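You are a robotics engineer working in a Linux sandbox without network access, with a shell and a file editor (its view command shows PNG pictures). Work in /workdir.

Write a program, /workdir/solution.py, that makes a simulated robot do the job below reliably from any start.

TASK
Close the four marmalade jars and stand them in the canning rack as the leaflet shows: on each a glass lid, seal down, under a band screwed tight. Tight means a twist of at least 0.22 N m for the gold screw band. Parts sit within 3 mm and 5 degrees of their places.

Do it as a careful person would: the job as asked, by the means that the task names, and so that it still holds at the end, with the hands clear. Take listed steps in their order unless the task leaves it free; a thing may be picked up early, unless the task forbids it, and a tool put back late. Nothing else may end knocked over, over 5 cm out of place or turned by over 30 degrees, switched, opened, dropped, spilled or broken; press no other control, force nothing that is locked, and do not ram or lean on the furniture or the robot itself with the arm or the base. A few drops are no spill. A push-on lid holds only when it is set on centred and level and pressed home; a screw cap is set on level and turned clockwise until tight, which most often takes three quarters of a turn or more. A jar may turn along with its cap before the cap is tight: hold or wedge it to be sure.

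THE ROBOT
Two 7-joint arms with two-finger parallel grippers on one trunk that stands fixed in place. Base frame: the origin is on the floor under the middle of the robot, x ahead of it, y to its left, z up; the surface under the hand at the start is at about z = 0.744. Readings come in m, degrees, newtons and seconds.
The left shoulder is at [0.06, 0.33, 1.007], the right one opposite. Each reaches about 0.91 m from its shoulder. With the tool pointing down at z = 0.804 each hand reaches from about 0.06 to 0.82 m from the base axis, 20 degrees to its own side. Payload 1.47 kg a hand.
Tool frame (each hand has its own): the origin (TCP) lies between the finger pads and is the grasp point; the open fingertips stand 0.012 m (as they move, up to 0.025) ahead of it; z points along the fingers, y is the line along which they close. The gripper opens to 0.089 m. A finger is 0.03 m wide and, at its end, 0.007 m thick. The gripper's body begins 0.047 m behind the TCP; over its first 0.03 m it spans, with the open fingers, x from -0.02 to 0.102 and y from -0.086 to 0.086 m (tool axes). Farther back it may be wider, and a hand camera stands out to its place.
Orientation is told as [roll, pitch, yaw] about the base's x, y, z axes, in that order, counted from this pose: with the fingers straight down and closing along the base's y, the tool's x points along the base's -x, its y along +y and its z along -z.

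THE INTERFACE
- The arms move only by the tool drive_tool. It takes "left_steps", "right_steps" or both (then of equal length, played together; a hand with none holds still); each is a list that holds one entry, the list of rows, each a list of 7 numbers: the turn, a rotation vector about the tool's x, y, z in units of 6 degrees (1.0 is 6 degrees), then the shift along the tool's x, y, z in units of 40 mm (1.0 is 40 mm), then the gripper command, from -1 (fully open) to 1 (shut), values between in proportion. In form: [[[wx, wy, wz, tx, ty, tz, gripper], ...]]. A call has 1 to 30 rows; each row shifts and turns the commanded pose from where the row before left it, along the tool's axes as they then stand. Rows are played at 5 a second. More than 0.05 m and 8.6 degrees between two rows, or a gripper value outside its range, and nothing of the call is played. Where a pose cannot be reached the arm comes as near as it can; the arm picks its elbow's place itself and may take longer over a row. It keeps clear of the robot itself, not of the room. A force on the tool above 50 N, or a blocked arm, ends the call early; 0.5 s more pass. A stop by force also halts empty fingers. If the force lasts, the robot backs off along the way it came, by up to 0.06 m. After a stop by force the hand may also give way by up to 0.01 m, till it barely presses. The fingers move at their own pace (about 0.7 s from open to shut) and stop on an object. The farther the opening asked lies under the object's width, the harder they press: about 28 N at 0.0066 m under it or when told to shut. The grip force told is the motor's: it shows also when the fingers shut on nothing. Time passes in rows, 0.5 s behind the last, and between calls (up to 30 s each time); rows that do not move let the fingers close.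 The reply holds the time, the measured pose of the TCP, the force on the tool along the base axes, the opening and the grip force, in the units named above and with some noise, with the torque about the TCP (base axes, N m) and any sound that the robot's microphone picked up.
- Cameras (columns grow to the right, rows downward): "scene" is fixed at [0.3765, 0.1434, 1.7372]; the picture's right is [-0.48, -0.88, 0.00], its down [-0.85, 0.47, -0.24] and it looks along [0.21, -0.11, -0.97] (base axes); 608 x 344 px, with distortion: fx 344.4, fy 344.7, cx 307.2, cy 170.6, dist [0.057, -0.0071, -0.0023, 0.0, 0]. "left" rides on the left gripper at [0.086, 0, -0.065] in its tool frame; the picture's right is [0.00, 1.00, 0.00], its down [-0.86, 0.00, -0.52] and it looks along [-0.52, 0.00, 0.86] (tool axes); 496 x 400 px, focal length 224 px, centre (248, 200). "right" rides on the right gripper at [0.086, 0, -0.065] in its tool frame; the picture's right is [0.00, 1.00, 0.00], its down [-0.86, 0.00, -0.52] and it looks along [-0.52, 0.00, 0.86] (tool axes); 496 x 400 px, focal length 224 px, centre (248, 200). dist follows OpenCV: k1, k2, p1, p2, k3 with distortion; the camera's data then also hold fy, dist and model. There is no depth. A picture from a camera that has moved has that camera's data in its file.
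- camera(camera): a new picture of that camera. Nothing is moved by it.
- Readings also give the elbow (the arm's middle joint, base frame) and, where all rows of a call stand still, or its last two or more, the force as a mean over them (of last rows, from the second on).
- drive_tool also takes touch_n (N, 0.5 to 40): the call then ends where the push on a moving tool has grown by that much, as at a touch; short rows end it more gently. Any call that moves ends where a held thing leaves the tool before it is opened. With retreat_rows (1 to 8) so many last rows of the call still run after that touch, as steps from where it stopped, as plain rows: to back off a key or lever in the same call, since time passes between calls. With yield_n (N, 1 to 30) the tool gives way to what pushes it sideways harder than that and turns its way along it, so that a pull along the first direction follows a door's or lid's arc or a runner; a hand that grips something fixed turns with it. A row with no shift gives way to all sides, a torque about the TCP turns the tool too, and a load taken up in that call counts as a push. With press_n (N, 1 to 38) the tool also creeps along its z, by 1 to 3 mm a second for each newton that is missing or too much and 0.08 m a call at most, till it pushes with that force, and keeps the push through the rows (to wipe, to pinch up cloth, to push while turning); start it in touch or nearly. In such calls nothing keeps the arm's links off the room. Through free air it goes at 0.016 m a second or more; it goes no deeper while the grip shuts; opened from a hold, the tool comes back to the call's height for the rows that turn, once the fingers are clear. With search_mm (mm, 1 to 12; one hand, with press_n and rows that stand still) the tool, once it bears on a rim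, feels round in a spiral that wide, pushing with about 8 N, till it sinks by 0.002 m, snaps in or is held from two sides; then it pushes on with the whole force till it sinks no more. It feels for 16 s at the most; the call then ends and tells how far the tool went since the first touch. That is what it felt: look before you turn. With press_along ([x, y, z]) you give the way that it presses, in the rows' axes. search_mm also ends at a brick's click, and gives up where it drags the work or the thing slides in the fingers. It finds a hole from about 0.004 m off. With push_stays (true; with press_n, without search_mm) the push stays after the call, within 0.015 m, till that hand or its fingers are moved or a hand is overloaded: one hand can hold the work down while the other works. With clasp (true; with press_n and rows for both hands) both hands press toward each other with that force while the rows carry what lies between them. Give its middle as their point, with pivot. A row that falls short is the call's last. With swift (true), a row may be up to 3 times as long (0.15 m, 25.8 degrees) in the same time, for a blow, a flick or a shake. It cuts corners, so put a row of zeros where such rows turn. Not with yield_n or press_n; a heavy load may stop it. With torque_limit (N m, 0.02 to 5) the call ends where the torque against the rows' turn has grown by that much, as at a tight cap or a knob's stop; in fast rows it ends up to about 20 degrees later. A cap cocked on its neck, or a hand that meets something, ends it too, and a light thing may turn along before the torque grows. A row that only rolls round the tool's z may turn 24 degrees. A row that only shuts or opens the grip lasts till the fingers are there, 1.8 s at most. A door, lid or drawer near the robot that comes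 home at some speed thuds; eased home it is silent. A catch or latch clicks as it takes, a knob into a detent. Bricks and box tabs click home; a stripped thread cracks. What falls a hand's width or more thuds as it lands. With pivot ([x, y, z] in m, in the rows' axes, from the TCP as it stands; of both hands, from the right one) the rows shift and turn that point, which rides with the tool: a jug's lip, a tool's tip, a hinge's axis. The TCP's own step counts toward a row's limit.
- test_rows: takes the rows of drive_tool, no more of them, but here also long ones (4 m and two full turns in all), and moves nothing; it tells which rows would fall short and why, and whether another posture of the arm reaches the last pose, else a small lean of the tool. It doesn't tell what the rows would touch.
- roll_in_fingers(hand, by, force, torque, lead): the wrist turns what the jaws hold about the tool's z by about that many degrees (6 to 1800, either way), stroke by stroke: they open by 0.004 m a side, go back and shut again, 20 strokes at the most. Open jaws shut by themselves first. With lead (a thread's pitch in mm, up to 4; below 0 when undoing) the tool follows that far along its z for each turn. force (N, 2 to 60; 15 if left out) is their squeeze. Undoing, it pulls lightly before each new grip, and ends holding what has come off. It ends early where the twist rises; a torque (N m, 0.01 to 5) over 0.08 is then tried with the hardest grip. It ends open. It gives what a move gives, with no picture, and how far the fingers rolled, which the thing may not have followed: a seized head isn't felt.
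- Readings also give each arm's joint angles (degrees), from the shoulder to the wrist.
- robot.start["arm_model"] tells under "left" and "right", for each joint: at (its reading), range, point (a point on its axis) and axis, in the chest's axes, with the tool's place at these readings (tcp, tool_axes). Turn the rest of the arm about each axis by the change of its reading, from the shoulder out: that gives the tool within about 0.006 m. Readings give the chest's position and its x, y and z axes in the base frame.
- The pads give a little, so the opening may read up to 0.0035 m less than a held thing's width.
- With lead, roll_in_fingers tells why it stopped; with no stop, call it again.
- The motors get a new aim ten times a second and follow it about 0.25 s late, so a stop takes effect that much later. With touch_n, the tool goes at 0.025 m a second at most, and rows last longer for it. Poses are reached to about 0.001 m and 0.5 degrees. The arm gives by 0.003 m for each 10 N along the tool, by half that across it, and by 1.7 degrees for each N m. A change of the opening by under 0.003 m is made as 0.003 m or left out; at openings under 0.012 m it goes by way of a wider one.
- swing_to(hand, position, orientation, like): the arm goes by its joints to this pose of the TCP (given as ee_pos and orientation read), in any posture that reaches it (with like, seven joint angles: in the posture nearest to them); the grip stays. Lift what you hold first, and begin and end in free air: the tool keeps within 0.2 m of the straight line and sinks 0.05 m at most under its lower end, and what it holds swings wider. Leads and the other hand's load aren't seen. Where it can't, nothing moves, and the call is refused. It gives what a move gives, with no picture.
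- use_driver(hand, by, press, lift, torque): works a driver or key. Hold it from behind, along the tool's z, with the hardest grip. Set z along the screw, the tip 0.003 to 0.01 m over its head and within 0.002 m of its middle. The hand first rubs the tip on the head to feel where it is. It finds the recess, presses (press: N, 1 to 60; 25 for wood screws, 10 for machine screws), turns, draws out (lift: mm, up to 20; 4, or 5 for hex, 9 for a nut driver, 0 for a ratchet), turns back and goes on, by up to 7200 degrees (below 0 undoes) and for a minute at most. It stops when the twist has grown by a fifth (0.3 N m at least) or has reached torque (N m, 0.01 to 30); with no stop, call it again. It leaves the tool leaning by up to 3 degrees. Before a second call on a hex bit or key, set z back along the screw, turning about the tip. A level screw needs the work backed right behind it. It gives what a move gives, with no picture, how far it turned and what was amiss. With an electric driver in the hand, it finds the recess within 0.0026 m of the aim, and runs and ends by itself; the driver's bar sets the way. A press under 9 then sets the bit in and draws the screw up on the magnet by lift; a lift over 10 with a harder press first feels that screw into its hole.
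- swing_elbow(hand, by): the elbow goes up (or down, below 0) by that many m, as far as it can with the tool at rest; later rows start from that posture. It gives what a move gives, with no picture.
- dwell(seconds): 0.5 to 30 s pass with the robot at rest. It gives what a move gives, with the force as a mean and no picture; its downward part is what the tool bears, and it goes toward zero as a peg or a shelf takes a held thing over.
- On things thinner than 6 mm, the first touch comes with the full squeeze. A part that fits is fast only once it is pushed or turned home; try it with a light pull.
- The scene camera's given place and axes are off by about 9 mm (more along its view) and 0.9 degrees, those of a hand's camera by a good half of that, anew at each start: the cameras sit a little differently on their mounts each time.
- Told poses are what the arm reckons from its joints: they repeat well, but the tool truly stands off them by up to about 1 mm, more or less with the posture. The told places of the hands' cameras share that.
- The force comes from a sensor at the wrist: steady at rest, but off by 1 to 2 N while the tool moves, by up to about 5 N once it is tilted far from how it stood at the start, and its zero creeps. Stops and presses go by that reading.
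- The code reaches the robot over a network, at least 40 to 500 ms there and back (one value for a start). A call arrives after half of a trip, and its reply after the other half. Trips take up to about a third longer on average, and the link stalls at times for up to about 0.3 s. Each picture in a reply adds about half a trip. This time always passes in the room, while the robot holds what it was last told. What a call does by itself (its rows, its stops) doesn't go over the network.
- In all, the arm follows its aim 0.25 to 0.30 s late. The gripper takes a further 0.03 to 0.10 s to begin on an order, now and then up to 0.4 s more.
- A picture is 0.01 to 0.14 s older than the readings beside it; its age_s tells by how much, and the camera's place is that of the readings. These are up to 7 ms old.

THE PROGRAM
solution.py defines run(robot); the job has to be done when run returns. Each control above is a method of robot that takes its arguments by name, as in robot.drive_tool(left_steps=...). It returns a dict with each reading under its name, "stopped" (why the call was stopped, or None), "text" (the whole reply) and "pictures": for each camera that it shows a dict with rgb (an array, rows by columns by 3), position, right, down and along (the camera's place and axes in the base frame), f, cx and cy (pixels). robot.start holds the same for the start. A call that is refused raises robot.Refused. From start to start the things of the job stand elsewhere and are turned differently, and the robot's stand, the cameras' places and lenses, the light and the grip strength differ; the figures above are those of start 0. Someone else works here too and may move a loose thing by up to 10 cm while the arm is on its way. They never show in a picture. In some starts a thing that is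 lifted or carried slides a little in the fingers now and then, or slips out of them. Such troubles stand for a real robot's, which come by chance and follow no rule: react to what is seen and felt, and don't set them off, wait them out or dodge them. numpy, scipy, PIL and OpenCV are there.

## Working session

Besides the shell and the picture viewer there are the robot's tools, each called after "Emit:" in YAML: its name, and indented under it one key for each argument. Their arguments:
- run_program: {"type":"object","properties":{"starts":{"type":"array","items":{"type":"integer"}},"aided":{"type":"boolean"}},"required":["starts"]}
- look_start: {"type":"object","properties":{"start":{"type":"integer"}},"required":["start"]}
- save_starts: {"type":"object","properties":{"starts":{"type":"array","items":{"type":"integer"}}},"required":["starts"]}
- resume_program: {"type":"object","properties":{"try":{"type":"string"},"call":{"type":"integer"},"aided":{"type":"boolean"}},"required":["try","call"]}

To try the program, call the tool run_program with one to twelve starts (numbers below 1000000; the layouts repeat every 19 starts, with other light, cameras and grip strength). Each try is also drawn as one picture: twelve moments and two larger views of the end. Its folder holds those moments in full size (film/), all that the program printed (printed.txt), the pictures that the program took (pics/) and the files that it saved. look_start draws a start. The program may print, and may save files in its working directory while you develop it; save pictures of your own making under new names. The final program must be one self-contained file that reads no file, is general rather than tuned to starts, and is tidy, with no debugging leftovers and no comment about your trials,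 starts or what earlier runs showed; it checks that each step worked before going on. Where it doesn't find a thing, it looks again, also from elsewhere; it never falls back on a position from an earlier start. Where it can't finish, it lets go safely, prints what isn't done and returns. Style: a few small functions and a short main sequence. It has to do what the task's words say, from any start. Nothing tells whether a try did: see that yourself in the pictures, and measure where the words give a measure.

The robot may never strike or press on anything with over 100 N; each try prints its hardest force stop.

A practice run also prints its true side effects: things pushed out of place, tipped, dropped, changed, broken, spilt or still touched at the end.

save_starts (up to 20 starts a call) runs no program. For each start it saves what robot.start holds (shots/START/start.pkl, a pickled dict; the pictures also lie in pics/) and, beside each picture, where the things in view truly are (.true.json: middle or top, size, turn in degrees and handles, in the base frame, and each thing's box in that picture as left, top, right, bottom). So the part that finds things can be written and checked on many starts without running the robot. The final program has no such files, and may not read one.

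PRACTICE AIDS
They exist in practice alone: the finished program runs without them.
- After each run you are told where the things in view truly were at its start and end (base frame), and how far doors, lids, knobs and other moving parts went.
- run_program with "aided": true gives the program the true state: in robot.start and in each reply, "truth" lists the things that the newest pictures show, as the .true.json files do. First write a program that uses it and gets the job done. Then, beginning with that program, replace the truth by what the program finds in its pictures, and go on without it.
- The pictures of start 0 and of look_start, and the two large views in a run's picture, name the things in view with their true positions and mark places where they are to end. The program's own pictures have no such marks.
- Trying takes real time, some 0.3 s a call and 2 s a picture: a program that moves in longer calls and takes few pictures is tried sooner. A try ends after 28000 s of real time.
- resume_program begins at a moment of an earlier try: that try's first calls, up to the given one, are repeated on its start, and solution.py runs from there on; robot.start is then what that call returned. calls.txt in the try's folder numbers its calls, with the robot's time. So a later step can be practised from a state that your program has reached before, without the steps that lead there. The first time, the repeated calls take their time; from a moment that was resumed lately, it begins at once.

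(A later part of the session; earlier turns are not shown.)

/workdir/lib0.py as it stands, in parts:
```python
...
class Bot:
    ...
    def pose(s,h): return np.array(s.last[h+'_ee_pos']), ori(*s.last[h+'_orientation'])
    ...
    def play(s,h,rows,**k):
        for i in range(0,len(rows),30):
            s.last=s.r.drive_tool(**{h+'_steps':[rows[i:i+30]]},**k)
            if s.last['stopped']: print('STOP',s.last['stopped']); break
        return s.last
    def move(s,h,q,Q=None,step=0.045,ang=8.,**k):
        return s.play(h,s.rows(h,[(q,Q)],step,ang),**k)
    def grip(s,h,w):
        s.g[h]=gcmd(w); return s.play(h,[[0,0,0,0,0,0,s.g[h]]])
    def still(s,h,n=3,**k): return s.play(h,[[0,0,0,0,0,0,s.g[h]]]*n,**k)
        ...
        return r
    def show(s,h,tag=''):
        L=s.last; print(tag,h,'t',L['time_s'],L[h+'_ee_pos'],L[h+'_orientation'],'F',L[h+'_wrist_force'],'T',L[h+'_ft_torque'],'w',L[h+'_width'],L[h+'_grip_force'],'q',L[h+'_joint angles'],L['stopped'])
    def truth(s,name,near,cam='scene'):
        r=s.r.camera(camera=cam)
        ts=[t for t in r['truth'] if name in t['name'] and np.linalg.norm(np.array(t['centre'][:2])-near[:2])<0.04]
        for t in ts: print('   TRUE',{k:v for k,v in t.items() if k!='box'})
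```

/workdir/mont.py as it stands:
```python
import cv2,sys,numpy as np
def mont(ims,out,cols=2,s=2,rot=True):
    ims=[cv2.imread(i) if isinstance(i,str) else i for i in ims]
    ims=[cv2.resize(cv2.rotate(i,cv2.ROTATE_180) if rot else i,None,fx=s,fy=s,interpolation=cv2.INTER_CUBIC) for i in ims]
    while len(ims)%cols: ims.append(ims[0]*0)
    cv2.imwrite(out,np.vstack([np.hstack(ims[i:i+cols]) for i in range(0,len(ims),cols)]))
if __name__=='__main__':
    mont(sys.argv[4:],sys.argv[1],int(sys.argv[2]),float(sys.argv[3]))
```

```bash
cd /workdir; cut -c1-230 $(ls -d runs/* | tail -1)/printed.txt | sed 's/ q \[[^]]*\]//'
```

```text
STOP stopped in row 15 (right hand): the force on the tool changed by as much as was asked; the commanded pose now lies on the row's line, as far along as the tool got
touch 0.089 right t 8.8 [0.4206, -0.2205, 0.7562] [0.0, 0.0, 0.1] F [0.1, -0.2, -0.1] T [0.01, 0.02, 0.0] w 0.0887 0.0 stopped in row 15 (right hand): the force on the tool changed 
STOP stopped in row 11 (right hand): the force on the tool changed by as much as was asked; the commanded pose now lies on the row's line, as far along as the tool got
touch 0.07 right t 14.3 [0.4206, -0.2203, 0.7627] [0.0, -0.1, -0.1] F [0.2, -0.6, 0.1] T [0.05, 0.01, 0.01] w 0.0701 0.0 stopped in row 11 (right hand): the force on the tool changed
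STOP stopped in row 9 (right hand): the force on the tool changed by as much as was asked; the commanded pose now lies on the row's line, as far along as the tool got
touch 0.057 right t 19.5 [0.4205, -0.2201, 0.7658] [0.2, 0.0, -0.1] F [-0.3, -0.2, 0.7] T [-0.03, -0.04, -0.02] w 0.0567 0.4 stopped in row 9 (right hand): the force on the tool chan
STOP stopped in row 8 (right hand): the force on the tool changed by as much as was asked; the commanded pose now lies on the row's line, as far along as the tool got
touch 0.048 right t 24.5 [0.4206, -0.2205, 0.7673] [0.2, 0.0, 0.0] F [0.1, 0.3, 0.1] T [-0.04, -0.02, 0.0] w 0.048 0.1 stopped in row 8 (right hand): the force on the tool changed by
STOP stopped in row 8 (right hand): the force on the tool changed by as much as was asked; the commanded pose now lies on the row's line, as far along as the tool got
touch 0.0 right t 29.6 [0.4201, -0.2209, 0.7685] [0.2, 0.0, 0.0] F [0.1, -0.1, 0.3] T [0.01, 0.04, -0.01] w 0.0 20.0 stopped in row 8 (right hand): the force on the tool changed by as
time_s: 29.6
left_ee_pos: [0.4003, 0.2992, 1.0]
left_orientation: [0.0, 0.0, 0.0]
left_wrist_force: [0.0, -0.1, 0.0]
left_ft_torque: [0.01, 0.0, 0.0]
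left_width: 0.0887
left_grip_force: 0.2
left_joint angles: [36.2, -29.6, -26.1, 136.1, -13.2, 71.3, -162.5]
left_elbow: [-0.0101, 0.4101, 1.2849]
right_ee_pos: [0.4201, -0.2209, 0.7685]
right_orientation: [0.2, 0.0, 0.0]
right_wrist_force: [0.1, -0.1, 0.3]
right_ft_torque: [0.01, 0.04, -0.01]
right_width: 0.0
right_grip_force: 20.0
right_joint angles: [49.5, 7.6, -31.4, 148.4, 9.7, 25.4, -170.4]
right_elbow: [0.1351, -0.285, 1.292]
right joints allow a turn about the tool's z of: [360.0, -10.0]
chest position: [-0.0, -0.0, 1.007]
chest axes: [[1.0, 0.0, 0.0], [0.0, 1.0, 0.0], [0.0, 0.0, 1.0]]
stopped in row 8 (right hand): the force on the tool changed by as much as was asked; the commanded pose now lies on the row's line, as far along as the tool got
 right t 37.0 [0.7024, -0.2211, 0.8098] [0.1, -0.3, -15.0] F [0.5, -0.4, -0.2] T [0.05, 0.08, 0.0] w 0.0753 0.0 None
grip jar right t 38.4 [0.7022, -0.2215, 0.8094] [0.1, -0.3, -15.0] F [0.1, -0.3, -0.3] T [-0.05, 0.07, 0.0] w 0.0561 27.6 None
lifted right t 41.2 [0.7019, -0.2223, 0.8995] [0.1, -0.3, -15.0] F [-0.1, 0.0, -2.5] T [0.0, -0.03, -0.01] w 0.0561 27.7 None
   TRUE {'name': 'marmalade jar', 'centre': [0.702, -0.223, 0.874], 'size': [0.056, 0.056, 0.08], 'yaw': -84.0, 'tilt': 0, 'foot_top_z': [0.834, 0.914]}
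STOP stopped in row 13 (right hand): the force on the tool changed by as much as was asked; the commanded pose now lies on the row's line, as far along as the tool got
in cup right t 47.4 [0.6553, -0.077, 0.8133] [0.0, -0.2, -15.0] F [0.0, 0.1, -2.2] T [-0.01, -0.02, 0.0] w 0.0561 28.3 stopped in row 13 (right hand): the force on the tool changed b
   TRUE {'name': 'marmalade jar', 'centre': [0.656, -0.078, 0.788], 'size': [0.056, 0.056, 0.08], 'yaw': -84.0, 'tilt': 0, 'foot_top_z': [0.748, 0.828]}
   TRUE {'name': 'marmalade jar', 'centre': [0.656, -0.077, 0.788], 'size': [0.056, 0.056, 0.08], 'yaw': -84.0, 'tilt': 0, 'foot_top_z': [0.748, 0.828]}
at lid right t 55.2 [0.5312, 0.0208, 0.7709] [0.0, 0.1, -40.0] F [-0.1, 0.1, -0.3] T [-0.02, 0.0, 0.0] w 0.0605 0.0 None
grip lid right t 56.8 [0.531, 0.0208, 0.771] [0.0, 0.1, -40.0] F [0.0, 0.2, -0.1] T [-0.04, 0.02, 0.0] w 0.0477 26.3 None
   TRUE {'name': 'glass jar lid', 'centre': [0.53, 0.022, 0.88], 'size': [0.048, 0.048, 0.014], 'yaw': -80.0, 'tilt': 0, 'foot_top_z': [0.873, 0.887]}
STOP stopped in row 13 (right hand): the force on the tool changed by as much as was asked; the commanded pose now lies on the row's line, as far along as the tool got
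lid on right t 64.9 [0.6553, -0.0771, 0.8506] [-0.2, -0.3, -14.9] F [0.3, 0.1, 0.1] T [0.01, 0.03, 0.01] w 0.0477 27.1 stopped in row 13 (right hand): the force on the tool changed b
   TRUE {'name': 'glass jar lid', 'centre': [0.655, -0.077, 0.83], 'size': [0.048, 0.048, 0.014], 'yaw': -54.0, 'tilt': 0, 'foot_top_z': [0.823, 0.838]}
   TRUE {'name': 'marmalade jar', 'centre': [0.656, -0.077, 0.788], 'size': [0.056, 0.056, 0.08], 'yaw': -84.0, 'tilt': 0, 'foot_top_z': [0.748, 0.828]}
   TRUE {'name': 'glass jar lid', 'centre': [0.655, -0.078, 0.83], 'size': [0.048, 0.048, 0.014], 'yaw': -54.0, 'tilt': 0, 'foot_top_z': [0.823, 0.837]}
   TRUE {'name': 'marmalade jar', 'centre': [0.656, -0.077, 0.788], 'size': [0.056, 0.056, 0.08], 'yaw': -84.0, 'tilt': 0, 'foot_top_z': [0.748, 0.828]}
at band right t 74.4 [0.5975, -0.2099, 0.7699] [-0.1, 0.1, -14.9] F [0.3, -0.2, 0.1] T [0.03, 0.04, 0.01] w 0.0704 0.0 None
grip band right t 75.7 [0.5975, -0.2099, 0.7701] [-0.1, 0.1, -14.9] F [0.4, -0.3, 0.4] T [0.05, 0.05, 0.01] w 0.0555 27.7 None
   TRUE {'name': 'gold screw band', 'centre': [0.598, -0.209, 0.885], 'size': [0.057, 0.057, 0.022], 'yaw': -93.0, 'tilt': 0, 'foot_top_z': [0.874, 0.896]}
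STOP stopped in row 16 (right hand): the force on the tool changed by as much as was asked; the commanded pose now lies on the row's line, as far along as the tool got
band on right t 84.5 [0.6546, -0.0772, 0.8483] [0.2, 0.1, 9.9] F [-0.1, 0.3, 0.4] T [-0.04, -0.03, 0.0] w 0.0555 27.7 stopped in row 16 (right hand): the force on the tool changed by
   TRUE {'name': 'glass jar lid', 'centre': [0.655, -0.077, 0.83], 'size': [0.048, 0.048, 0.014], 'yaw': -54.0, 'tilt': 0, 'foot_top_z': [0.823, 0.837]}
   TRUE {'name': 'marmalade jar', 'centre': [0.655, -0.077, 0.788], 'size': [0.056, 0.056, 0.08], 'yaw': -84.0, 'tilt': 0, 'foot_top_z': [0.748, 0.828]}
   TRUE {'name': 'gold screw band', 'centre': [0.655, -0.077, 0.833], 'size': [0.057, 0.057, 0.022], 'yaw': -68.0, 'tilt': 0, 'foot_top_z': [0.822, 0.844]}
turn right t 86.5 [0.6553, -0.0768, 0.8474] [0.3, 0.1, -20.0] F [0.1, 0.9, 4.9] T [0.06, 0.07, -0.01] w 0.0552 28.2 None
   TRUE {'name': 'glass jar lid', 'centre': [0.655, -0.077, 0.83], 'size': [0.048, 0.048, 0.014], 'yaw': -62.0, 'tilt': 0, 'foot_top_z': [0.823, 0.837]}
   TRUE {'name': 'marmalade jar', 'centre': [0.656, -0.077, 0.788], 'size': [0.056, 0.056, 0.08], 'yaw': -92.0, 'tilt': 0, 'foot_top_z': [0.748, 0.828]}
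   TRUE {'name': 'gold screw band', 'centre': [0.656, -0.077, 0.832], 'size': [0.057, 0.057, 0.022], 'yaw': -97.0, 'tilt': 0, 'foot_top_z': [0.821, 0.844]}
turn right t 88.3 [0.6554, -0.0768, 0.8471] [0.2, 0.1, -49.7] F [0.1, 1.2, 5.7] T [0.04, 0.05, 0.02] w 0.0552 28.6 None
   TRUE {'name': 'glass jar lid', 'centre': [0.655, -0.077, 0.83], 'size': [0.048, 0.048, 0.014], 'yaw': -62.0, 'tilt': 0, 'foot_top_z': [0.823, 0.837]}
   TRUE {'name': 'marmalade jar', 'centre': [0.656, -0.077, 0.788], 'size': [0.056, 0.056, 0.08], 'yaw': -93.0, 'tilt': 0, 'foot_top_z': [0.748, 0.828]}
   TRUE {'name': 'gold screw band', 'centre': [0.656, -0.077, 0.832], 'size': [0.057, 0.057, 0.022], 'yaw': -126.0, 'tilt': 0, 'foot_top_z': [0.821, 0.843]}
turn right t 90.1 [0.6551, -0.0773, 0.8472] [0.3, 0.2, -80.1] F [0.4, 0.5, 4.3] T [0.05, 0.0, 0.03] w 0.0552 28.0 None
   TRUE {'name': 'glass jar lid', 'centre': [0.655, -0.078, 0.83], 'size': [0.048, 0.048, 0.014], 'yaw': -65.0, 'tilt': 0, 'foot_top_z': [0.823, 0.837]}
   TRUE {'name': 'marmalade jar', 'centre': [0.656, -0.078, 0.788], 'size': [0.056, 0.056, 0.08], 'yaw': -95.0, 'tilt': 0, 'foot_top_z': [0.748, 0.828]}
   TRUE {'name': 'gold screw band', 'centre': [0.655, -0.078, 0.832], 'size': [0.057, 0.057, 0.022], 'yaw': -157.0, 'tilt': 0, 'foot_top_z': [0.821, 0.843]}
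turn right t 91.9 [0.6558, -0.0773, 0.8465] [0.2, 0.3, -110.1] F [-0.1, 0.6, 6.3] T [-0.05, 0.06, 0.03] w 0.0552 27.0 None
   TRUE {'name': 'glass jar lid', 'centre': [0.655, -0.078, 0.83], 'size': [0.048, 0.048, 0.014], 'yaw': -67.0, 'tilt': 0, 'foot_top_z': [0.823, 0.837]}
   TRUE {'name': 'marmalade jar', 'centre': [0.656, -0.078, 0.788], 'size': [0.056, 0.056, 0.08], 'yaw': -97.0, 'tilt': 0, 'foot_top_z': [0.748, 0.828]}
   TRUE {'name': 'gold screw band', 'centre': [0.656, -0.078, 0.831], 'size': [0.057, 0.057, 0.022], 'yaw': 173.0, 'tilt': 0, 'foot_top_z': [0.82, 0.842]}
turn right t 93.7 [0.6558, -0.0778, 0.8462] [-0.1, 0.3, -139.9] F [-0.5, -0.3, 6.4] T [-0.08, -0.1, 0.02] w 0.0552 28.1 None
   TRUE {'name': 'glass jar lid', 'centre': [0.655, -0.078, 0.83], 'size': [0.048, 0.048, 0.014], 'yaw': -71.0, 'tilt': 0, 'foot_top_z': [0.823, 0.837]}
   TRUE {'name': 'marmalade jar', 'centre': [0.655, -0.078, 0.788], 'size': [0.056, 0.056, 0.08], 'yaw': -102.0, 'tilt': 0, 'foot_top_z': [0.748, 0.828]}
   TRUE {'name': 'gold screw band', 'centre': [0.655, -0.078, 0.831], 'size': [0.057, 0.057, 0.022], 'yaw': 143.0, 'tilt': 0, 'foot_top_z': [0.82, 0.842]}
turn right t 95.5 [0.6562, -0.0779, 0.8461] [-0.1, 0.2, -170.1] F [0.6, 0.6, 5.7] T [-0.17, -0.03, 0.03] w 0.0552 27.7 None
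   TRUE {'name': 'glass jar lid', 'centre': [0.655, -0.078, 0.83], 'size': [0.048, 0.048, 0.014], 'yaw': -73.0, 'tilt': 0, 'foot_top_z': [0.823, 0.837]}
   TRUE {'name': 'marmalade jar', 'centre': [0.656, -0.078, 0.788], 'size': [0.056, 0.056, 0.08], 'yaw': -103.0, 'tilt': 0, 'foot_top_z': [0.748, 0.828]}
   TRUE {'name': 'gold screw band', 'centre': [0.656, -0.078, 0.831], 'size': [0.057, 0.057, 0.022], 'yaw': 113.0, 'tilt': 0, 'foot_top_z': [0.82, 0.842]}
turn right t 97.3 [0.6562, -0.0782, 0.8457] [-0.1, 0.1, 160.1] F [-0.6, 0.1, 6.3] T [-0.19, 0.01, 0.04] w 0.0552 27.5 None
   TRUE {'name': 'glass jar lid', 'centre': [0.655, -0.078, 0.83], 'size': [0.048, 0.048, 0.014], 'yaw': -74.0, 'tilt': 0, 'foot_top_z': [0.823, 0.837]}
   TRUE {'name': 'marmalade jar', 'centre': [0.656, -0.078, 0.788], 'size': [0.056, 0.056, 0.08], 'yaw': -104.0, 'tilt': 0, 'foot_top_z': [0.748, 0.828]}
   TRUE {'name': 'gold screw band', 'centre': [0.656, -0.078, 0.831], 'size': [0.057, 0.057, 0.022], 'yaw': 84.0, 'tilt': 0, 'foot_top_z': [0.819, 0.842]}
turn right t 99.1 [0.6559, -0.0779, 0.8454] [-0.1, 0.1, 130.1] F [0.9, -0.8, 4.9] T [-0.06, 0.01, 0.03] w 0.0552 27.6 None
   TRUE {'name': 'glass jar lid', 'centre': [0.655, -0.077, 0.83], 'size': [0.048, 0.048, 0.014], 'yaw': -75.0, 'tilt': 0, 'foot_top_z': [0.823, 0.837]}
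   TRUE {'name': 'marmalade jar', 'centre': [0.656, -0.078, 0.788], 'size': [0.056, 0.056, 0.08], 'yaw': -105.0, 'tilt': 0, 'foot_top_z': [0.748, 0.828]}
   TRUE {'name': 'gold screw band', 'centre': [0.656, -0.078, 0.83], 'size': [0.057, 0.057, 0.022], 'yaw': 54.0, 'tilt': 0, 'foot_top_z': [0.819, 0.841]}
turn right t 100.9 [0.6556, -0.0786, 0.845] [-0.1, -0.1, 99.9] F [0.1, -0.3, 4.9] T [-0.02, 0.13, 0.05] w 0.0552 27.7 None
   TRUE {'name': 'glass jar lid', 'centre': [0.655, -0.078, 0.83], 'size': [0.048, 0.048, 0.014], 'yaw': -77.0, 'tilt': 0, 'foot_top_z': [0.823, 0.837]}
   TRUE {'name': 'marmalade jar', 'centre': [0.656, -0.078, 0.788], 'size': [0.056, 0.056, 0.08], 'yaw': -108.0, 'tilt': 0, 'foot_top_z': [0.748, 0.828]}
   TRUE {'name': 'gold screw band', 'centre': [0.656, -0.078, 0.83], 'size': [0.057, 0.057, 0.022], 'yaw': 23.0, 'tilt': 0, 'foot_top_z': [0.819, 0.841]}
turn right t 102.8 [0.6553, -0.0786, 0.8446] [0.0, -0.2, 70.1] F [-0.6, -0.5, 6.5] T [0.0, 0.15, 0.04] w 0.0552 27.5 None
   TRUE {'name': 'glass jar lid', 'centre': [0.655, -0.078, 0.83], 'size': [0.048, 0.048, 0.014], 'yaw': -77.0, 'tilt': 0, 'foot_top_z': [0.823, 0.837]}
   TRUE {'name': 'marmalade jar', 'centre': [0.656, -0.078, 0.788], 'size': [0.056, 0.056, 0.08], 'yaw': -108.0, 'tilt': 0, 'foot_top_z': [0.748, 0.828]}
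   TRUE {'name': 'gold screw band', 'centre': [0.656, -0.078, 0.83], 'size': [0.057, 0.057, 0.022], 'yaw': -6.0, 'tilt': 0, 'foot_top_z': [0.819, 0.841]}
time_s: 102.8
left_ee_pos: [0.4003, 0.2993, 1.0002]
left_orientation: [0.0, 0.0, 0.0]
left_wrist_force: [0.1, -0.1, -0.2]
left_ft_torque: [0.02, 0.02, -0.01]
left_width: 0.0887
left_grip_force: 0.0
left_joint angles: [36.2, -29.6, -26.0, 136.1, -13.2, 71.3, -162.5]
left_elbow: [-0.0101, 0.4101, 1.2849]
right_ee_pos: [0.6553, -0.0786, 0.8446]
right_orientation: [0.0, -0.2, 70.1]
right_wrist_force: [-0.6, -0.5, 6.5]
right_ft_torque: [0.0, 0.15, 0.04]
right_width: 0.0552
right_grip_force: 27.5
right_joint angles: [57.6, 56.5, -56.6, 75.2, 47.1, 72.3, 109.5]
right_elbow: [0.237, -0.134, 1.1451]
right joints allow a turn about the tool's z of: [70.0, -310.0]
chest position: [-0.0001, -0.0, 1.007]
chest axes: [[1.0, 0.0, 0.0002], [0.0, 1.0, 0.0], [-0.0002, 0.0, 1.0]]
```

```bash
cd /workdir; python3 - <<'EOF'
s=open('lib0.py').read()
i=s.index('    def show')
s=s[:i]+'''    def show(s,h,tag=''):
        L=s.last; log(tag,h[0],L['time_s'],L[h+'_ee_pos'],L[h+'_orientation'],'F',L[h+'_wrist_force'],'T',L[h+'_ft_torque'],'w',L[h+'_width'],L[h+'_grip_force'],(L['stopped'] or '')[11:70],[l for l in L['text'].split('\\n') if 'sound' in l or 'heard' in l] or '')
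    def truth(s,name,near,cam='scene'):
        r=s.r.camera(camera=cam)
        ts=[t for t in r['truth'] if name in t['name'] and np.linalg.norm(np.array(t['centre'][:2])-near[:2])<0.075]
        log('   TRUE',*[(t['name'][-4:],t['centre'],t['yaw'],t['tilt']) for t in ts])
def log(*a):
    with open('log.txt','a') as f: print(*a,file=f)
'''
s=s.replace("print('STOP',s.last['stopped']); ","")
open('lib0.py','w').write(s)
EOF
cat > e3.py <<'EOF'
def run(robot):
    b=Bot(robot); h='right'; c=b.pose(h)[0][:2]
    b.still(h,1); b.grip(h,0.066)
    b.play(h,[[0,0,-3,0,0,0,b.g[h]]]*14); b.show(h)
    b.move(h,[0.6556,-0.0778,0.8435]); b.grip(h,0.0); b.still(h); b.show(h,'regrip')
    for i in range(12):
        b.play(h,[[0,0,.5,0,0,0,b.g[h]]]*5,press_n=[20,30,38][i//4],torque_limit=0.4,push_stays=True); b.show(h,'turn'); b.truth('',c,h)
EOF
cat lib0.py e3.py > solution.py; echo 'cut -c1-${1:-220} $(ls -d /workdir/runs/* | tail -1)/log.txt' > L; chmod +x L
```

```text
(no output)
```

Emit:
resume_program:
  try: "003_start0"
  call: 88
  aided: true

```text
start 0: the program ran to its end; ended at 136 s after 30 calls; force stops 0; side effects: yd marmalade3 is still touched; yd band2 is still touched; picture: runs/004_start0/film.png
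truly, at the start (base frame, m): canning rack middle [0.706, -0.036, 0.771], turned -96.0 degrees; marmalade jar middle [0.775, 0.25, 0.784], turned -106.0 degrees; glass jar lid middle [0.531, 0.021, 0.751], turned -80.0 degrees; marmalade jar middle [0.739, 0.13, 0.784], turned -102.0 degrees; glass jar lid middle [0.641, 0.142, 0.751], turned -110.0 degrees; marmalade jar middle [0.702, -0.222, 0.784], turned -84.0 degrees; glass jar lid middle [0.451, 0.034, 0.751], turned -117.0 degrees; marmalade jar middle [0.795, -0.227, 0.784], turned -73.0 degrees; glass jar lid middle [0.669, 0.272, 0.751], turned -103.0 degrees; gold screw band middle [0.528, -0.057, 0.755], turned -96.0 degrees; gold screw band middle [0.598, -0.209, 0.755], turned -94.0 degrees; gold screw band middle [0.564, -0.313, 0.755], turned -84.0 degrees; gold screw band middle [0.443, -0.089, 0.755], turned -77.0 degrees
truly, at the end (base frame, m): canning rack middle [0.711, -0.034, 0.771], turned -97.0 degrees; marmalade jar middle [0.775, 0.25, 0.784], turned -106.0 degrees; glass jar lid middle [0.661, -0.073, 0.83], turned 144.0 degrees; marmalade jar middle [0.739, 0.13, 0.784], turned -102.0 degrees; glass jar lid middle [0.641, 0.142, 0.751], turned -110.0 degrees; marmalade jar middle [0.66, -0.074, 0.788], turned 114.0 degrees; glass jar lid middle [0.451, 0.034, 0.751], turned -117.0 degrees; marmalade jar middle [0.795, -0.227, 0.784], turned -73.0 degrees; glass jar lid middle [0.669, 0.272, 0.751], turned -103.0 degrees; gold screw band middle [0.528, -0.057, 0.755], turned -96.0 degrees; gold screw band middle [0.661, -0.074, 0.829], turned -177.0 degrees; gold screw band middle [0.564, -0.313, 0.755], turned -84.0 degrees; gold screw band middle [0.443, -0.089, 0.755], turned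 -77.0 degrees; leaflet middle [0.951, 0.033, 0.876], turned -89.0 degrees
```

```bash
cd /workdir; ./L
```

```text
 r 109.4 [0.6543, -0.0783, 0.8396] [0.0, 0.0, -37.9] F [-0.2, -0.4, 0.0] T [0.07, -0.02, 0.02] w 0.066 0.1  
regrip r 113.0 [0.6557, -0.078, 0.8436] [-0.1, 0.0, -38.1] F [-0.1, 0.4, -0.4] T [-0.06, -0.03, 0.01] w 0.0567 28.2  
turn r 114.6 [0.6569, -0.0777, 0.8367] [0.2, -0.2, -52.9] F [-5.2, -1.9, 13.7] T [-0.11, 0.17, 0.02] w 0.0561 25.6  
   TRUE ('rack', [0.706, -0.036, 0.771], -96.0, 0) (' lid', [0.655, -0.076, 0.83], -81.0, 0) (' jar', [0.656, -0.076, 0.788], -111.0, 0) ('band', [0.656, -0.076, 0.829], -15.0, 0)
turn r 116.5 [0.6566, -0.0779, 0.8277] [0.2, 0.0, -67.8] F [-7.5, -3.8, 17.4] T [-0.15, 0.32, 0.18] w 0.0542 23.1  
   TRUE ('rack', [0.706, -0.036, 0.771], -96.0, 0) (' lid', [0.655, -0.076, 0.83], -83.0, 0) (' jar', [0.656, -0.076, 0.788], -113.0, 0) ('band', [0.656, -0.076, 0.829], -23.0, 0)
turn r 118.3 [0.6568, -0.0775, 0.8276] [0.1, 0.2, -82.6] F [-7.8, -3.9, 20.7] T [-0.13, 0.41, 0.15] w 0.0542 22.5  
   TRUE ('rack', [0.707, -0.035, 0.771], -96.0, 0) (' lid', [0.656, -0.075, 0.83], -97.0, 0) (' jar', [0.656, -0.075, 0.788], -128.0, 0) ('band', [0.656, -0.075, 0.829], -37.0, 0)
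turn r 120.1 [0.6568, -0.0769, 0.8275] [0.1, 0.4, -97.7] F [-9.3, -3.9, 19.7] T [0.02, 0.17, 0.18] w 0.0549 23.0  
   TRUE ('rack', [0.708, -0.035, 0.771], -96.0, 0) (' lid', [0.657, -0.074, 0.83], -112.0, 0) (' jar', [0.657, -0.075, 0.788], -142.0, 0) ('band', [0.657, -0.075, 0.829], -52.0, 0)
turn r 121.9 [0.6584, -0.076, 0.827] [0.1, 0.7, -112.2] F [-10.7, -4.2, 29.0] T [0.01, 0.21, 0.31] w 0.0552 24.3  
   TRUE ('rack', [0.709, -0.034, 0.771], -97.0, 0) (' lid', [0.658, -0.074, 0.83], -126.0, 0) (' jar', [0.659, -0.074, 0.788], -156.0, 0) ('band', [0.659, -0.074, 0.829], -67.0, 0)
turn r 123.7 [0.6586, -0.0753, 0.8272] [0.1, 0.8, -127.4] F [-12.4, -4.0, 31.3] T [-0.01, 0.13, 0.23] w 0.0552 24.0  
   TRUE ('rack', [0.71, -0.034, 0.771], -97.0, 0) (' lid', [0.659, -0.073, 0.83], -140.0, 0) (' jar', [0.66, -0.074, 0.788], -171.0, 0) ('band', [0.66, -0.074, 0.829], -82.0, 0)
turn r 125.5 [0.6592, -0.075, 0.8271] [0.1, 1.0, -142.3] F [-10.0, -3.0, 30.1] T [-0.01, 0.27, 0.31] w 0.0552 23.9  
   TRUE ('rack', [0.71, -0.034, 0.771], -97.0, 0) (' lid', [0.659, -0.074, 0.83], -154.0, 0) (' jar', [0.66, -0.074, 0.788], 176.0, 0) ('band', [0.66, -0.074, 0.829], -97.0, 0)
turn r 127.3 [0.6598, -0.0739, 0.8266] [-0.1, 1.1, -157.4] F [-8.4, -1.2, 29.2] T [-0.2, 0.05, 0.23] w 0.0552 24.4  
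   TRUE ('rack', [0.71, -0.034, 0.771], -97.0, 0) (' lid', [0.66, -0.073, 0.83], -168.0, 0) (' jar', [0.66, -0.074, 0.788], 162.0, 0) ('band', [0.66, -0.074, 0.829], -112.0, 0)
turn r 129.1 [0.6613, -0.0749, 0.8071] [-0.4, 1.2, -172.6] F [-0.5, 0.2, 20.9] T [-0.09, -0.02, 0.06] w 0.0549 24.9  
   TRUE ('rack', [0.711, -0.034, 0.771], -97.0, 0) (' lid', [0.66, -0.074, 0.83], -176.0, 0) (' jar', [0.66, -0.075, 0.788], 154.0, 0) ('band', [0.66, -0.075, 0.829], -127.0, 0)
turn r 130.9 [0.6619, -0.0738, 0.8035] [-0.3, 1.7, 172.8] F [-9.4, -1.4, 37.7] T [-0.47, 0.02, 0.03] w 0.0552 25.8  
   TRUE ('rack', [0.711, -0.034, 0.771], -97.0, 0) (' lid', [0.661, -0.073, 0.83], 171.0, 0) (' jar', [0.66, -0.074, 0.788], 140.0, 0) ('band', [0.66, -0.074, 0.829], -142.0, 0)
turn r 134.0 [0.6637, -0.0752, 0.8031] [-0.6, 1.5, 157.7] F [-6.9, -1.5, 39.4] T [-0.46, 0.27, 0.11] w 0.0561 27.9  
   TRUE ('rack', [0.711, -0.034, 0.771], -97.0, 0) (' lid', [0.661, -0.074, 0.83], 159.0, 0) (' jar', [0.661, -0.075, 0.788], 128.0, 0) ('band', [0.661, -0.075, 0.829], -160.0, 0)
turn r 135.8 [0.6637, -0.0755, 0.8029] [-0.7, 1.1, 142.8] F [-6.8, -1.8, 39.2] T [-0.71, 0.47, 0.3] w 0.0564 27.7  
   TRUE ('rack', [0.711, -0.034, 0.771], -97.0, 0) (' lid', [0.661, -0.073, 0.83], 144.0, 0) (' jar', [0.66, -0.074, 0.788], 114.0, 0) ('band', [0.66, -0.074, 0.829], -177.0, 0)
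```

```bash
cd /workdir; cat > lib1.py <<'EOF'
import numpy as np, cv2, pickle
from scipy.spatial.transform import Rotation as Rot
def log(*a):
    with open('log.txt','a') as f: print(*a,file=f)
def wrap(a): return (a+180)%360-180
def axes(heading,lean): return Rot.from_euler('yz',[-lean,heading],degrees=True).as_matrix()@np.diag([1.,-1,-1])
class Hand:
    def __init__(s,robot,name):
        s.r=robot; s.name=name; s.last=robot.start; s.side=1 if name=='left' else -1
        s.shoulder=np.array([0.06,0.33*s.side,1.007])
        s.g=1. if s.read('grip_force')>5 else float(np.clip(1-2*s.read('width')/0.089,-1,1))
    n=0
    def read(s,k): return np.array(s.last[s.name+'_'+k])
    @property
    def p(s): return s.read('ee_pos')
    @property
    def R(s): return Rot.from_euler('xyz',s.read('orientation'),degrees=True).as_matrix()@np.diag([-1.,1,-1])
    def radial(s,p): return np.degrees(np.arctan2(p[1]-s.shoulder[1],p[0]-s.shoulder[0]))
    def attitude(s):
        R=s.R; h=np.degrees(np.arctan2(R[0,1],-R[1,1])); l=np.degrees(np.arctan2(R[2,0],-R[2,2]))
        guess=s.radial(s.p)+s.side*s.read('joint angles')[6]
        return guess+wrap(h-guess),l
    def rows(s,q,heading=None,lean=None,step=0.04,ang=8.):
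        p,R=s.p,s.R; h0,l0=s.attitude(); q=np.array(q,float)
        h1=h0 if heading is None else heading; l1=l0 if lean is None else lean
        n=int(max(1,np.ceil(np.linalg.norm(q-p)/step),np.ceil(np.hypot(h1-h0,l1-l0)/ang)))
        out=[]
        for k in np.arange(1,n+1)/n:
            Q=axes(h0+k*(h1-h0),l0+k*(l1-l0))
            out.append([*Rot.from_matrix(R.T@Q).as_rotvec(degrees=True)/6,*(R.T@(q-p)/n/0.04)]); R=Q
        return out
    def play(s,rows,**k):
        rows=[[float(v) for v in r]+[s.g] for r in rows]
        for i in range(0,len(rows),30):
            s.last=s.r.drive_tool(**{s.name+'_steps':[rows[i:i+30]]},**k)
            if s.last['stopped']: break
        return s.last
    def move(s,q,heading=None,lean=None,step=0.04,ang=8.,**k):
        s.play(s.rows(q,heading,lean,step,ang)+([] if k else [[0]*6]*2),**k)
        if not k and np.linalg.norm(s.p-q)>0.001: s.show(f'MISS {np.round(q,4)}',True)
    def grip(s,w):
        s.g=float(np.clip(1-2*w/0.089,-1,1)); s.play([[0]*6])
    def still(s,n=3,**k): s.play([[0]*6]*n,**k)
    def shot(s,tag=''):
        r=s.r.camera(camera=s.name); Hand.n+=1
        pickle.dump({'r':r,'p':s.p,'R':s.R,'w':s.read('width')},open(f'shot_{Hand.n:03d}_{s.name}_{tag}.pkl','wb'))
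        s.tr=r.get('truth')
        return r
    def show(s,tag='',q=False):
        L=s.last;h=s.name
        extra=[l for l in L['text'].split('\n') if not l.startswith(('left_','right_','chest','time_s','left joints','right joints','stopped'))]
        log(tag,h[0],L['time_s'],L[h+'_ee_pos'],np.round(s.attitude(),1),'F',L[h+'_wrist_force'],'T',L[h+'_ft_torque'],'w',L[h+'_width'],L[h+'_grip_force'],(L['stopped'] or '')[11:70],extra or '',L[h+'_joint angles'] if q else '')
    def truth(s,near,tag=''):
        s.shot(tag)
        ts=[t for t in s.tr if np.linalg.norm(np.array(t['centre'][:2])-near[:2])<0.05]
        log('   TRUE',*[(t['name'][-4:],t['centre'],t['yaw'],t['tilt']) for t in ts])
EOF
cat > e4.py <<'EOF'
def run(robot):
    L=Hand(robot,'left');R=Hand(robot,'right'); T=0.744; W=np.array([0.35,0.0])
    L.move([0.40,0.3,0.95],0,0); L.show('park',True)
    R.move([0.40,-0.3,0.95],0,0); R.show('park',True)
    j=np.array([0.702,-0.222]); R.grip(0.08)
    R.move([*j,0.9],10,30); R.shot('jar'); R.move([*j,T+0.066],step=0.02); R.show('at jar',True); R.grip(0.04); R.show('grip')
    R.move([*j,T+0.11],step=0.02); R.truth(j,'heldjar'); R.move([*W,T+0.11],45,30); R.move([*W,T+0.075]); R.move([*W,T+0.06],step=0.002,touch_n=3); R.show('set',True)
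    R.grip(0.08); R.move([*W,0.9]); R.truth(W,'jarW'); R.move([0.40,-0.3,0.95],0,0)
    l=np.array([0.451,0.034]); L.grip(0.065); L.move([*l,0.87],-90,0); L.shot('lid'); L.move([*l,T+0.027],step=0.02); L.grip(0.04); L.show('lid')
    L.move([*l,T+0.14]); L.move([*W,T+0.14],-45); L.shot('heldlid'); L.move([*W,T+0.115]); L.move([*W,T+0.09],step=0.002,touch_n=3); L.show('lid on')
    L.grip(0.065); L.move([*W,T+0.15]); L.truth(W,'lidon'); L.move([0.40,0.3,0.95],0,0)
    l=np.array([0.443,-0.089]); R.grip(0.07); R.move([*l,0.87],120,0); R.shot('band'); R.move([*l,T+0.026],step=0.02); R.grip(0.04); R.show('band')
    R.move([*l,T+0.14]); R.move([*W,T+0.14],R.radial(W)+160); R.shot('heldband'); R.move([*W,T+0.12]); R.move([*W,T+0.09],step=0.002,touch_n=3); R.show('band on',True)
    for i in range(4):
        R.play([[0,0,8/6,0,0,0]]*10,press_n=6,torque_limit=0.15); R.show('turn',True); R.truth(W,'turn')
    R.grip(0.075); R.show('open'); R.move([*W,T+0.15]); R.move([*W,T+0.15],100,30); R.truth(W,'closed')
    L.grip(0.08); L.move([W[0],0.2,0.95],90,-45); L.show('',True); L.move([W[0],0.07,T+0.09]); L.shot('prehold'); L.move([W[0],0.0125,T+0.044],step=0.004,touch_n=4); L.show('hold',True); L.grip(0); L.show('hold'); L.truth(W,'hold')
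    R.still(1); R.move([W[0],W[1]-0.005,T+0.092],step=0.004,touch_n=4); R.show('at band',True); R.grip(0); R.still(); R.show('grip'); R.truth(W)
    for i in range(8):
        k=R.R.T@[0,0,-1]; pv=R.R.T@(np.array([*W,R.p[2]])-R.p)
        R.play([[*(k*1/6),0,0,0]]*3+[[0]*6]*3,pivot=[float(v) for v in pv]); R.show('twist'); log('   L',R.last['left_ft_torque']); R.truth(W)
EOF
cat lib1.py e4.py > solution.py
```

```text
(no output)
```

Emit:
run_program:
  starts: [0]
  aided: true

```text
start 0: the program ran to its end; ended at 133 s after 80 calls; force stops 0; side effects: yd marmalade3 is still touched; yd band4 is still touched; picture: runs/005_start0/film.png
truly, at the start (base frame, m): canning rack middle [0.706, -0.036, 0.771], turned -96.0 degrees; marmalade jar middle [0.775, 0.25, 0.784], turned -106.0 degrees; glass jar lid middle [0.531, 0.021, 0.751], turned -80.0 degrees; marmalade jar middle [0.739, 0.13, 0.784], turned -102.0 degrees; glass jar lid middle [0.641, 0.142, 0.751], turned -110.0 degrees; marmalade jar middle [0.702, -0.222, 0.784], turned -84.0 degrees; glass jar lid middle [0.451, 0.034, 0.751], turned -117.0 degrees; marmalade jar middle [0.795, -0.227, 0.784], turned -73.0 degrees; glass jar lid middle [0.669, 0.272, 0.751], turned -103.0 degrees; gold screw band middle [0.528, -0.057, 0.755], turned -96.0 degrees; gold screw band middle [0.598, -0.209, 0.755], turned -94.0 degrees; gold screw band middle [0.564, -0.313, 0.755], turned -84.0 degrees; gold screw band middle [0.443, -0.089, 0.755], turned -77.0 degrees
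truly, at the end (base frame, m): canning rack middle [0.706, -0.036, 0.771], turned -96.0 degrees; marmalade jar middle [0.775, 0.25, 0.784], turned -106.0 degrees; glass jar lid middle [0.531, 0.021, 0.751], turned -80.0 degrees; marmalade jar middle [0.739, 0.13, 0.784], turned -102.0 degrees; glass jar lid middle [0.641, 0.142, 0.751], turned -110.0 degrees; marmalade jar middle [0.35, 0.0, 0.784], turned -57.0 degrees; glass jar lid middle [0.35, -0.001, 0.826], turned -80.0 degrees; marmalade jar middle [0.795, -0.227, 0.784], turned -73.0 degrees; glass jar lid middle [0.669, 0.272, 0.751], turned -103.0 degrees; gold screw band middle [0.528, -0.057, 0.755], turned -96.0 degrees; gold screw band middle [0.598, -0.209, 0.755], turned -94.0 degrees; gold screw band middle [0.564, -0.313, 0.755], turned -84.0 degrees; gold screw band middle [0.35, 0.0, 0.825], turned 29.0 degrees
```

```bash
cd /workdir; ./L 330
```

```text
park l 5.6 [0.4001, 0.3001, 0.9492] [0.1 0.1] F [0.0, -0.1, 0.0] T [-0.01, -0.01, 0.0] w 0.0887 0.0   [11.1, -24.2, -5.6, 143.4, -2.6, 60.7, 7.3]
park r 11.2 [0.4002, -0.3, 0.9504] [ 0.1 -0.1] F [0.0, 0.0, -0.1] T [-0.02, 0.01, 0.01] w 0.0887 0.1   [15.1, -24.3, -9.2, 143.0, -4.3, 61.2, 8.6]
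MISS [ 0.702 -0.222  0.9  ] r 14.9 [0.7022, -0.2233, 0.9004] [ 9.9 30.2] F [-0.5, -0.2, -0.2] T [0.03, -0.08, 0.0] w 0.08 0.1   [13.9, 22.6, -4.5, 111.4, 5.6, 15.9, -4.7]
at jar r 17.1 [0.702, -0.2215, 0.8106] [ 9.9 30.2] F [-0.4, -0.3, -0.3] T [0.05, -0.06, 0.02] w 0.08 0.0   [12.0, 33.0, -1.8, 112.5, 7.0, 4.3, -6.1]
grip r 18.4 [0.702, -0.2217, 0.8107] [ 9.9 30.2] F [0.0, -0.3, 0.2] T [0.03, -0.02, 0.02] w 0.0561 28.1   
   TRUE (' jar', [0.702, -0.223, 0.827], -84.0, 0)
MISS [0.35  0.    0.854] r 23.4 [0.3509, 0.0001, 0.856] [45. 30.] F [-0.4, -0.4, -3.0] T [0.07, -0.05, 0.0] w 0.0561 28.0   [23.3, -5.2, 26.0, 158.1, -1.1, -3.3, 6.0]
MISS [0.35  0.    0.819] r 26.2 [0.3493, 0.0025, 0.8194] [44.5 29.8] F [-1.5, 1.4, -2.8] T [-0.03, -0.16, -0.1] w 0.0561 28.2   [72.1, 4.8, -12.8, 155.4, 38.0, -11.3, -24.3]
set r 28.1 [0.35, -0.0005, 0.8111] [44.9 29.9] F [-0.9, -0.4, -1.4] T [-0.03, -0.02, -0.03] w 0.0561 27.9 row 6 (right hand): the force on the tool changed by as muc  [53.1, 5.5, 0.0, 157.9, 15.2, -13.6, -7.3]
   TRUE (' jar', [0.35, 0.0, 0.784], -49.0, 0)
lid l 43.4 [0.4512, 0.034, 0.771] [-90.   -0.1] F [0.0, -0.1, 0.1] T [0.02, -0.01, 0.0] w 0.0477 27.5   
lid on l 51.0 [0.3503, -0.0005, 0.8468] [-45.1   0.1] F [-0.3, 0.1, 0.2] T [0.01, -0.03, 0.0] w 0.0477 27.3 row 9 (left hand): the force on the tool changed by as much  
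   TRUE (' jar', [0.35, 0.0, 0.784], -49.0, 0) (' lid', [0.351, -0.001, 0.826], -72.0, 0)
MISS [0.4  0.3  0.95] l 56.3 [0.3992, 0.3007, 0.9491] [0.4 0. ] F [0.0, 0.1, -0.1] T [-0.01, 0.0, 0.0] w 0.0645 0.0   [13.0, -24.4, -7.4, 143.4, -3.4, 60.8, 8.2]
MISS [ 0.443 -0.089  0.77 ] r 64.0 [0.4421, -0.0891, 0.7694] [120.   -0.2] F [-0.1, 0.1, -0.1] T [-0.02, 0.0, 0.0] w 0.0704 0.1   [138.9, -61.8, -100.9, 126.6, -72.2, 65.6, -41.1]
band r 65.2 [0.4424, -0.0893, 0.7696] [120.1   0. ] F [-0.1, -0.2, 0.2] T [0.04, 0.02, -0.01] w 0.0552 27.8   
band on r 75.0 [0.3501, 0.0003, 0.8433] [208.4   0. ] F [0.4, 0.0, 0.4] T [-0.09, -0.02, 0.01] w 0.0552 28.0 row 13 (right hand): the force on the tool changed by as mu  [149.4, -68.1, -85.3, 127.1, -69.7, 80.7, -112.7]
turn r 77.6 [0.3511, 0.0008, 0.8425] [ 1.286e+02 -1.000e-01] F [0.9, -0.8, 5.5] T [-0.08, 0.03, 0.03] w 0.0552 27.6   [148.6, -55.0, -89.9, 128.1, -61.3, 69.4, -37.2]
   TRUE (' jar', [0.351, 0.001, 0.784], -54.0, 0) (' lid', [0.351, 0.0, 0.826], -77.0, 0) ('band', [0.351, 0.001, 0.828], -68.0, 0)
turn r 80.4 [0.3511, 0.0005, 0.8417] [48.6  0.1] F [-0.6, -0.4, 5.8] T [-0.09, -0.04, 0.04] w 0.0552 27.6   [149.2, -38.5, -95.7, 129.9, -47.9, 56.6, 34.6]
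   TRUE (' jar', [0.351, 0.001, 0.784], -54.0, 0) (' lid', [0.351, 0.0, 0.826], -77.0, 0) ('band', [0.351, 0.001, 0.827], -148.0, 0)
turn r 83.2 [0.3517, 0.0005, 0.8406] [-31.6   0.2] F [0.5, -1.3, 6.8] T [-0.11, 0.04, 0.03] w 0.0552 28.2   [155.2, -20.7, -105.2, 132.0, -28.6, 46.0, 101.3]
   TRUE (' jar', [0.352, 0.001, 0.784], -57.0, 0) (' lid', [0.352, 0.0, 0.826], -80.0, 0) ('band', [0.352, 0.001, 0.826], 132.0, 0)
turn r 86.0 [0.3518, 0.0004, 0.8398] [-111.5   -0. ] F [1.0, 0.1, 4.1] T [-0.07, 0.1, 0.03] w 0.0552 27.8   [166.9, -12.1, -117.9, 132.8, -16.1, 42.6, 171.9]
   TRUE (' jar', [0.352, 0.0, 0.784], -57.0, 0) (' lid', [0.352, 0.0, 0.826], -80.0, 0) ('band', [0.352, 0.0, 0.825], 52.0, 0)
open r 87.7 [0.3518, 0.0003, 0.8397] [-111.5   -0. ] F [-0.1, 0.3, 0.0] T [-0.04, -0.01, 0.01] w 0.0753 0.1   
MISS [0.35  0.    0.894] r 89.1 [0.3485, -0.0006, 0.8914] [-111.4    0. ] F [0.1, 0.0, -0.1] T [-0.01, 0.01, 0.0] w 0.0753 0.1   [158.0, 1.2, -109.4, 130.6, 1.4, 49.8, 159.2]
MISS [0.35  0.    0.894] r 95.6 [0.35, 0.0007, 0.8948] [100.   30.1] F [0.1, -0.1, -0.1] T [0.01, 0.02, 0.01] w 0.0753 0.0   [125.0, -65.3, -83.3, 141.1, -58.3, 46.4, -20.6]
   TRUE (' jar', [0.352, 0.0, 0.784], -57.0, 0) (' lid', [0.352, 0.0, 0.826], -80.0, 0) ('band', [0.352, 0.0, 0.825], 52.0, 0)
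 l 100.4 [0.3501, 0.2, 0.95] [ 90.  -45.2] F [0.2, 0.0, 0.0] T [0.0, 0.01, 0.01] w 0.0797 0.0   [5.2, -30.1, -8.9, 155.8, 45.9, 65.1, 63.2]
hold l 107.0 [0.3494, 0.013, 0.7882] [ 90.  -44.9] F [0.1, 0.0, 0.0] T [0.02, 0.0, 0.01] w 0.0797 0.1   [27.2, 9.3, 10.0, 146.7, 99.4, 33.5, 34.7]
hold l 108.8 [0.3501, 0.0133, 0.7886] [ 90. -45.] F [-0.1, 0.1, -0.1] T [0.06, -0.05, 0.03] w 0.0552 27.7   
   TRUE (' jar', [0.35, 0.0, 0.784], -57.0, 0) (' lid', [0.35, -0.001, 0.826], -80.0, 0) ('band', [0.35, 0.0, 0.825], 52.0, 0)
at band r 113.5 [0.3494, -0.0061, 0.8365] [99.9 30.1] F [-0.2, -0.1, -0.2] T [0.02, -0.01, -0.01] w 0.0753 0.0   [126.9, -65.3, -94.0, 143.2, -67.2, 39.1, -19.6]
grip r 116.4 [0.3509, -0.0059, 0.837] [99.7 30.1] F [2.3, -1.4, 2.5] T [0.1, 0.05, -0.03] w 0.0552 27.7   
   TRUE (' jar', [0.35, 0.0, 0.784], -57.0, 0) (' lid', [0.35, -0.001, 0.826], -80.0, 0) ('band', [0.35, 0.0, 0.825], 53.0, 0)
twist r 118.5 [0.3505, -0.006, 0.837] [96.9 30.2] F [3.3, 0.8, 2.2] T [0.12, 0.03, 0.01] w 0.0552 27.6   
   L [-0.09, -0.1, 0.0]
   TRUE (' jar', [0.35, 0.0, 0.784], -57.0, 0) (' lid', [0.35, -0.001, 0.826], -80.0, 0) ('band', [0.35, 0.0, 0.825], 50.0, 0)
twist r 120.5 [0.3501, -0.0059, 0.8371] [94.2 30.2] F [2.9, 0.7, 2.2] T [-0.08, 0.01, -0.02] w 0.0552 27.6   
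   L [0.09, -0.11, 0.03]
   TRUE (' jar', [0.35, 0.0, 0.784], -57.0, 0) (' lid', [0.35, -0.001, 0.826], -80.0, 0) ('band', [0.35, 0.0, 0.825], 48.0, 0)
twist r 122.5 [0.3498, -0.006, 0.837] [91.  30.3] F [3.7, 1.2, 2.3] T [0.08, 0.04, 0.03] w 0.0552 28.1   
   L [-0.06, -0.11, -0.07]
   TRUE (' jar', [0.35, 0.0, 0.784], -57.0, 0) (' lid', [0.35, -0.001, 0.826], -80.0, 0) ('band', [0.35, 0.0, 0.825], 44.0, 0)
twist r 124.5 [0.3497, -0.0058, 0.837] [87.9 30.3] F [2.0, -0.9, 3.1] T [-0.1, 0.06, 0.02] w 0.0552 28.4   
   L [0.14, -0.09, -0.02]
   TRUE (' jar', [0.35, 0.0, 0.784], -57.0, 0) (' lid', [0.35, -0.001, 0.826], -80.0, 0) ('band', [0.35, 0.0, 0.825], 41.0, 0)
twist r 126.5 [0.3493, -0.0061, 0.8368] [84.9 30.4] F [3.2, 1.5, 2.8] T [-0.1, 0.03, 0.02] w 0.0552 27.5   
   L [0.14, -0.14, -0.08]
   TRUE (' jar', [0.35, 0.0, 0.784], -57.0, 0) (' lid', [0.35, -0.001, 0.826], -80.0, 0) ('band', [0.35, 0.0, 0.825], 38.0, 0)
twist r 128.5 [0.3492, -0.0059, 0.8367] [82.  30.3] F [2.5, -1.3, 3.7] T [0.15, 0.05, 0.0] w 0.0552 27.7   
   L [-0.11, -0.05, -0.04]
   TRUE (' jar', [0.35, 0.0, 0.784], -57.0, 0) (' lid', [0.35, -0.001, 0.826], -80.0, 0) ('band', [0.35, 0.0, 0.825], 36.0, 0)
twist r 130.5 [0.3488, -0.0059, 0.8367] [79.1 30.4] F [2.3, 0.8, 2.6] T [0.11, -0.03, -0.05] w 0.0552 27.5   
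   L [-0.06, -0.04, 0.06]
   TRUE (' jar', [0.35, 0.0, 0.784], -57.0, 0) (' lid', [0.35, -0.001, 0.826], -80.0, 0) ('band', [0.35, 0.0, 0.825], 33.0, 0)
twist r 132.5 [0.3485, -0.0057, 0.8367] [75.8 30.4] F [1.7, -1.0, 2.9] T [-0.05, 0.01, -0.04] w 0.0552 28.1   
   L [0.12, -0.01, 0.06]
   TRUE (' jar', [0.35, 0.0, 0.784], -57.0, 0) (' lid', [0.35, -0.001, 0.826], -80.0, 0) ('band', [0.35, 0.0, 0.825], 29.0, 0)
```

```bash
cd /workdir; ls runs/005_start0/film runs/005_start0/*.pkl | xargs -n1 basename | tr '\n' ' '; cat > shots.py <<'EOF'
import sys,glob,pickle
from mont import mont
run=glob.glob(f'runs/{sys.argv[1]}*')[0]
ims=[]
for n in sys.argv[4:]:
    d=pickle.load(open(glob.glob(f'{run}/shot_{int(n):03d}*')[0],'rb'))
    ims.append(list(d['r']['pictures'].values())[0]['rgb'][...,::-1].copy())
mont(ims,'v/a.png',int(sys.argv[2]),float(sys.argv[3]))
EOF
python3 shots.py 005 4 1 1 2 3 4 5 6 7 8 13 14 15 24
cat > e5.py <<'EOF'
def run(robot):
    L=Hand(robot,'left');R=Hand(robot,'right'); T=0.744; W=np.array([0.35,0.0])
    for s in range(4):
        R.grip(0.07); R.move([W[0]+0.001,W[1]-0.005,T+0.092],105); R.grip(0); R.still(); R.show('grip')
        for i in range(6):
            k=R.R.T@[0,0,-1]; pv=R.R.T@(np.array([*W,R.p[2]])-R.p)
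            R.play([[*(k*1/6),0,0,0]]*5+[[0]*6]*5,pivot=[float(v) for v in pv]); 
            t=[(t['name'][-4:],t['yaw']) for t in robot.camera(camera='right')['truth'] if np.linalg.norm(t['centre'][:2]-W)<0.02]
            R.show(f"{t} L{R.last['left_ft_torque'][2]}")
EOF
cat lib1.py e5.py > solution.py
```

```text
shot_001_right_jar.pkl shot_002_right_heldjar.pkl shot_003_right_jarW.pkl shot_004_left_lid.pkl shot_005_left_heldlid.pkl shot_006_left_lidon.pkl shot_007_right_band.pkl shot_008_right_heldband.pkl shot_009_right_turn.pkl shot_010_right_turn.pkl shot_011_right_turn.pkl shot_012_right_turn.pkl shot_013_right_closed.pkl shot_014_left_prehold.pkl shot_015_left_hold.pkl shot_016_right_.pkl shot_017_right_.pkl shot_018_right_.pkl shot_019_right_.pkl shot_020_right_.pkl shot_021_right_.pkl shot_022_right_.pkl shot_023_right_.pkl shot_024_right_.pkl film: 00_0s.png 01_11s.png 02_23s.png 03_35s.png 04_47s.png 05_62s.png 06_67s.png 07_80s.png 08_96s.png 09_109s.png 10_122s.png 11_133s.png 
```

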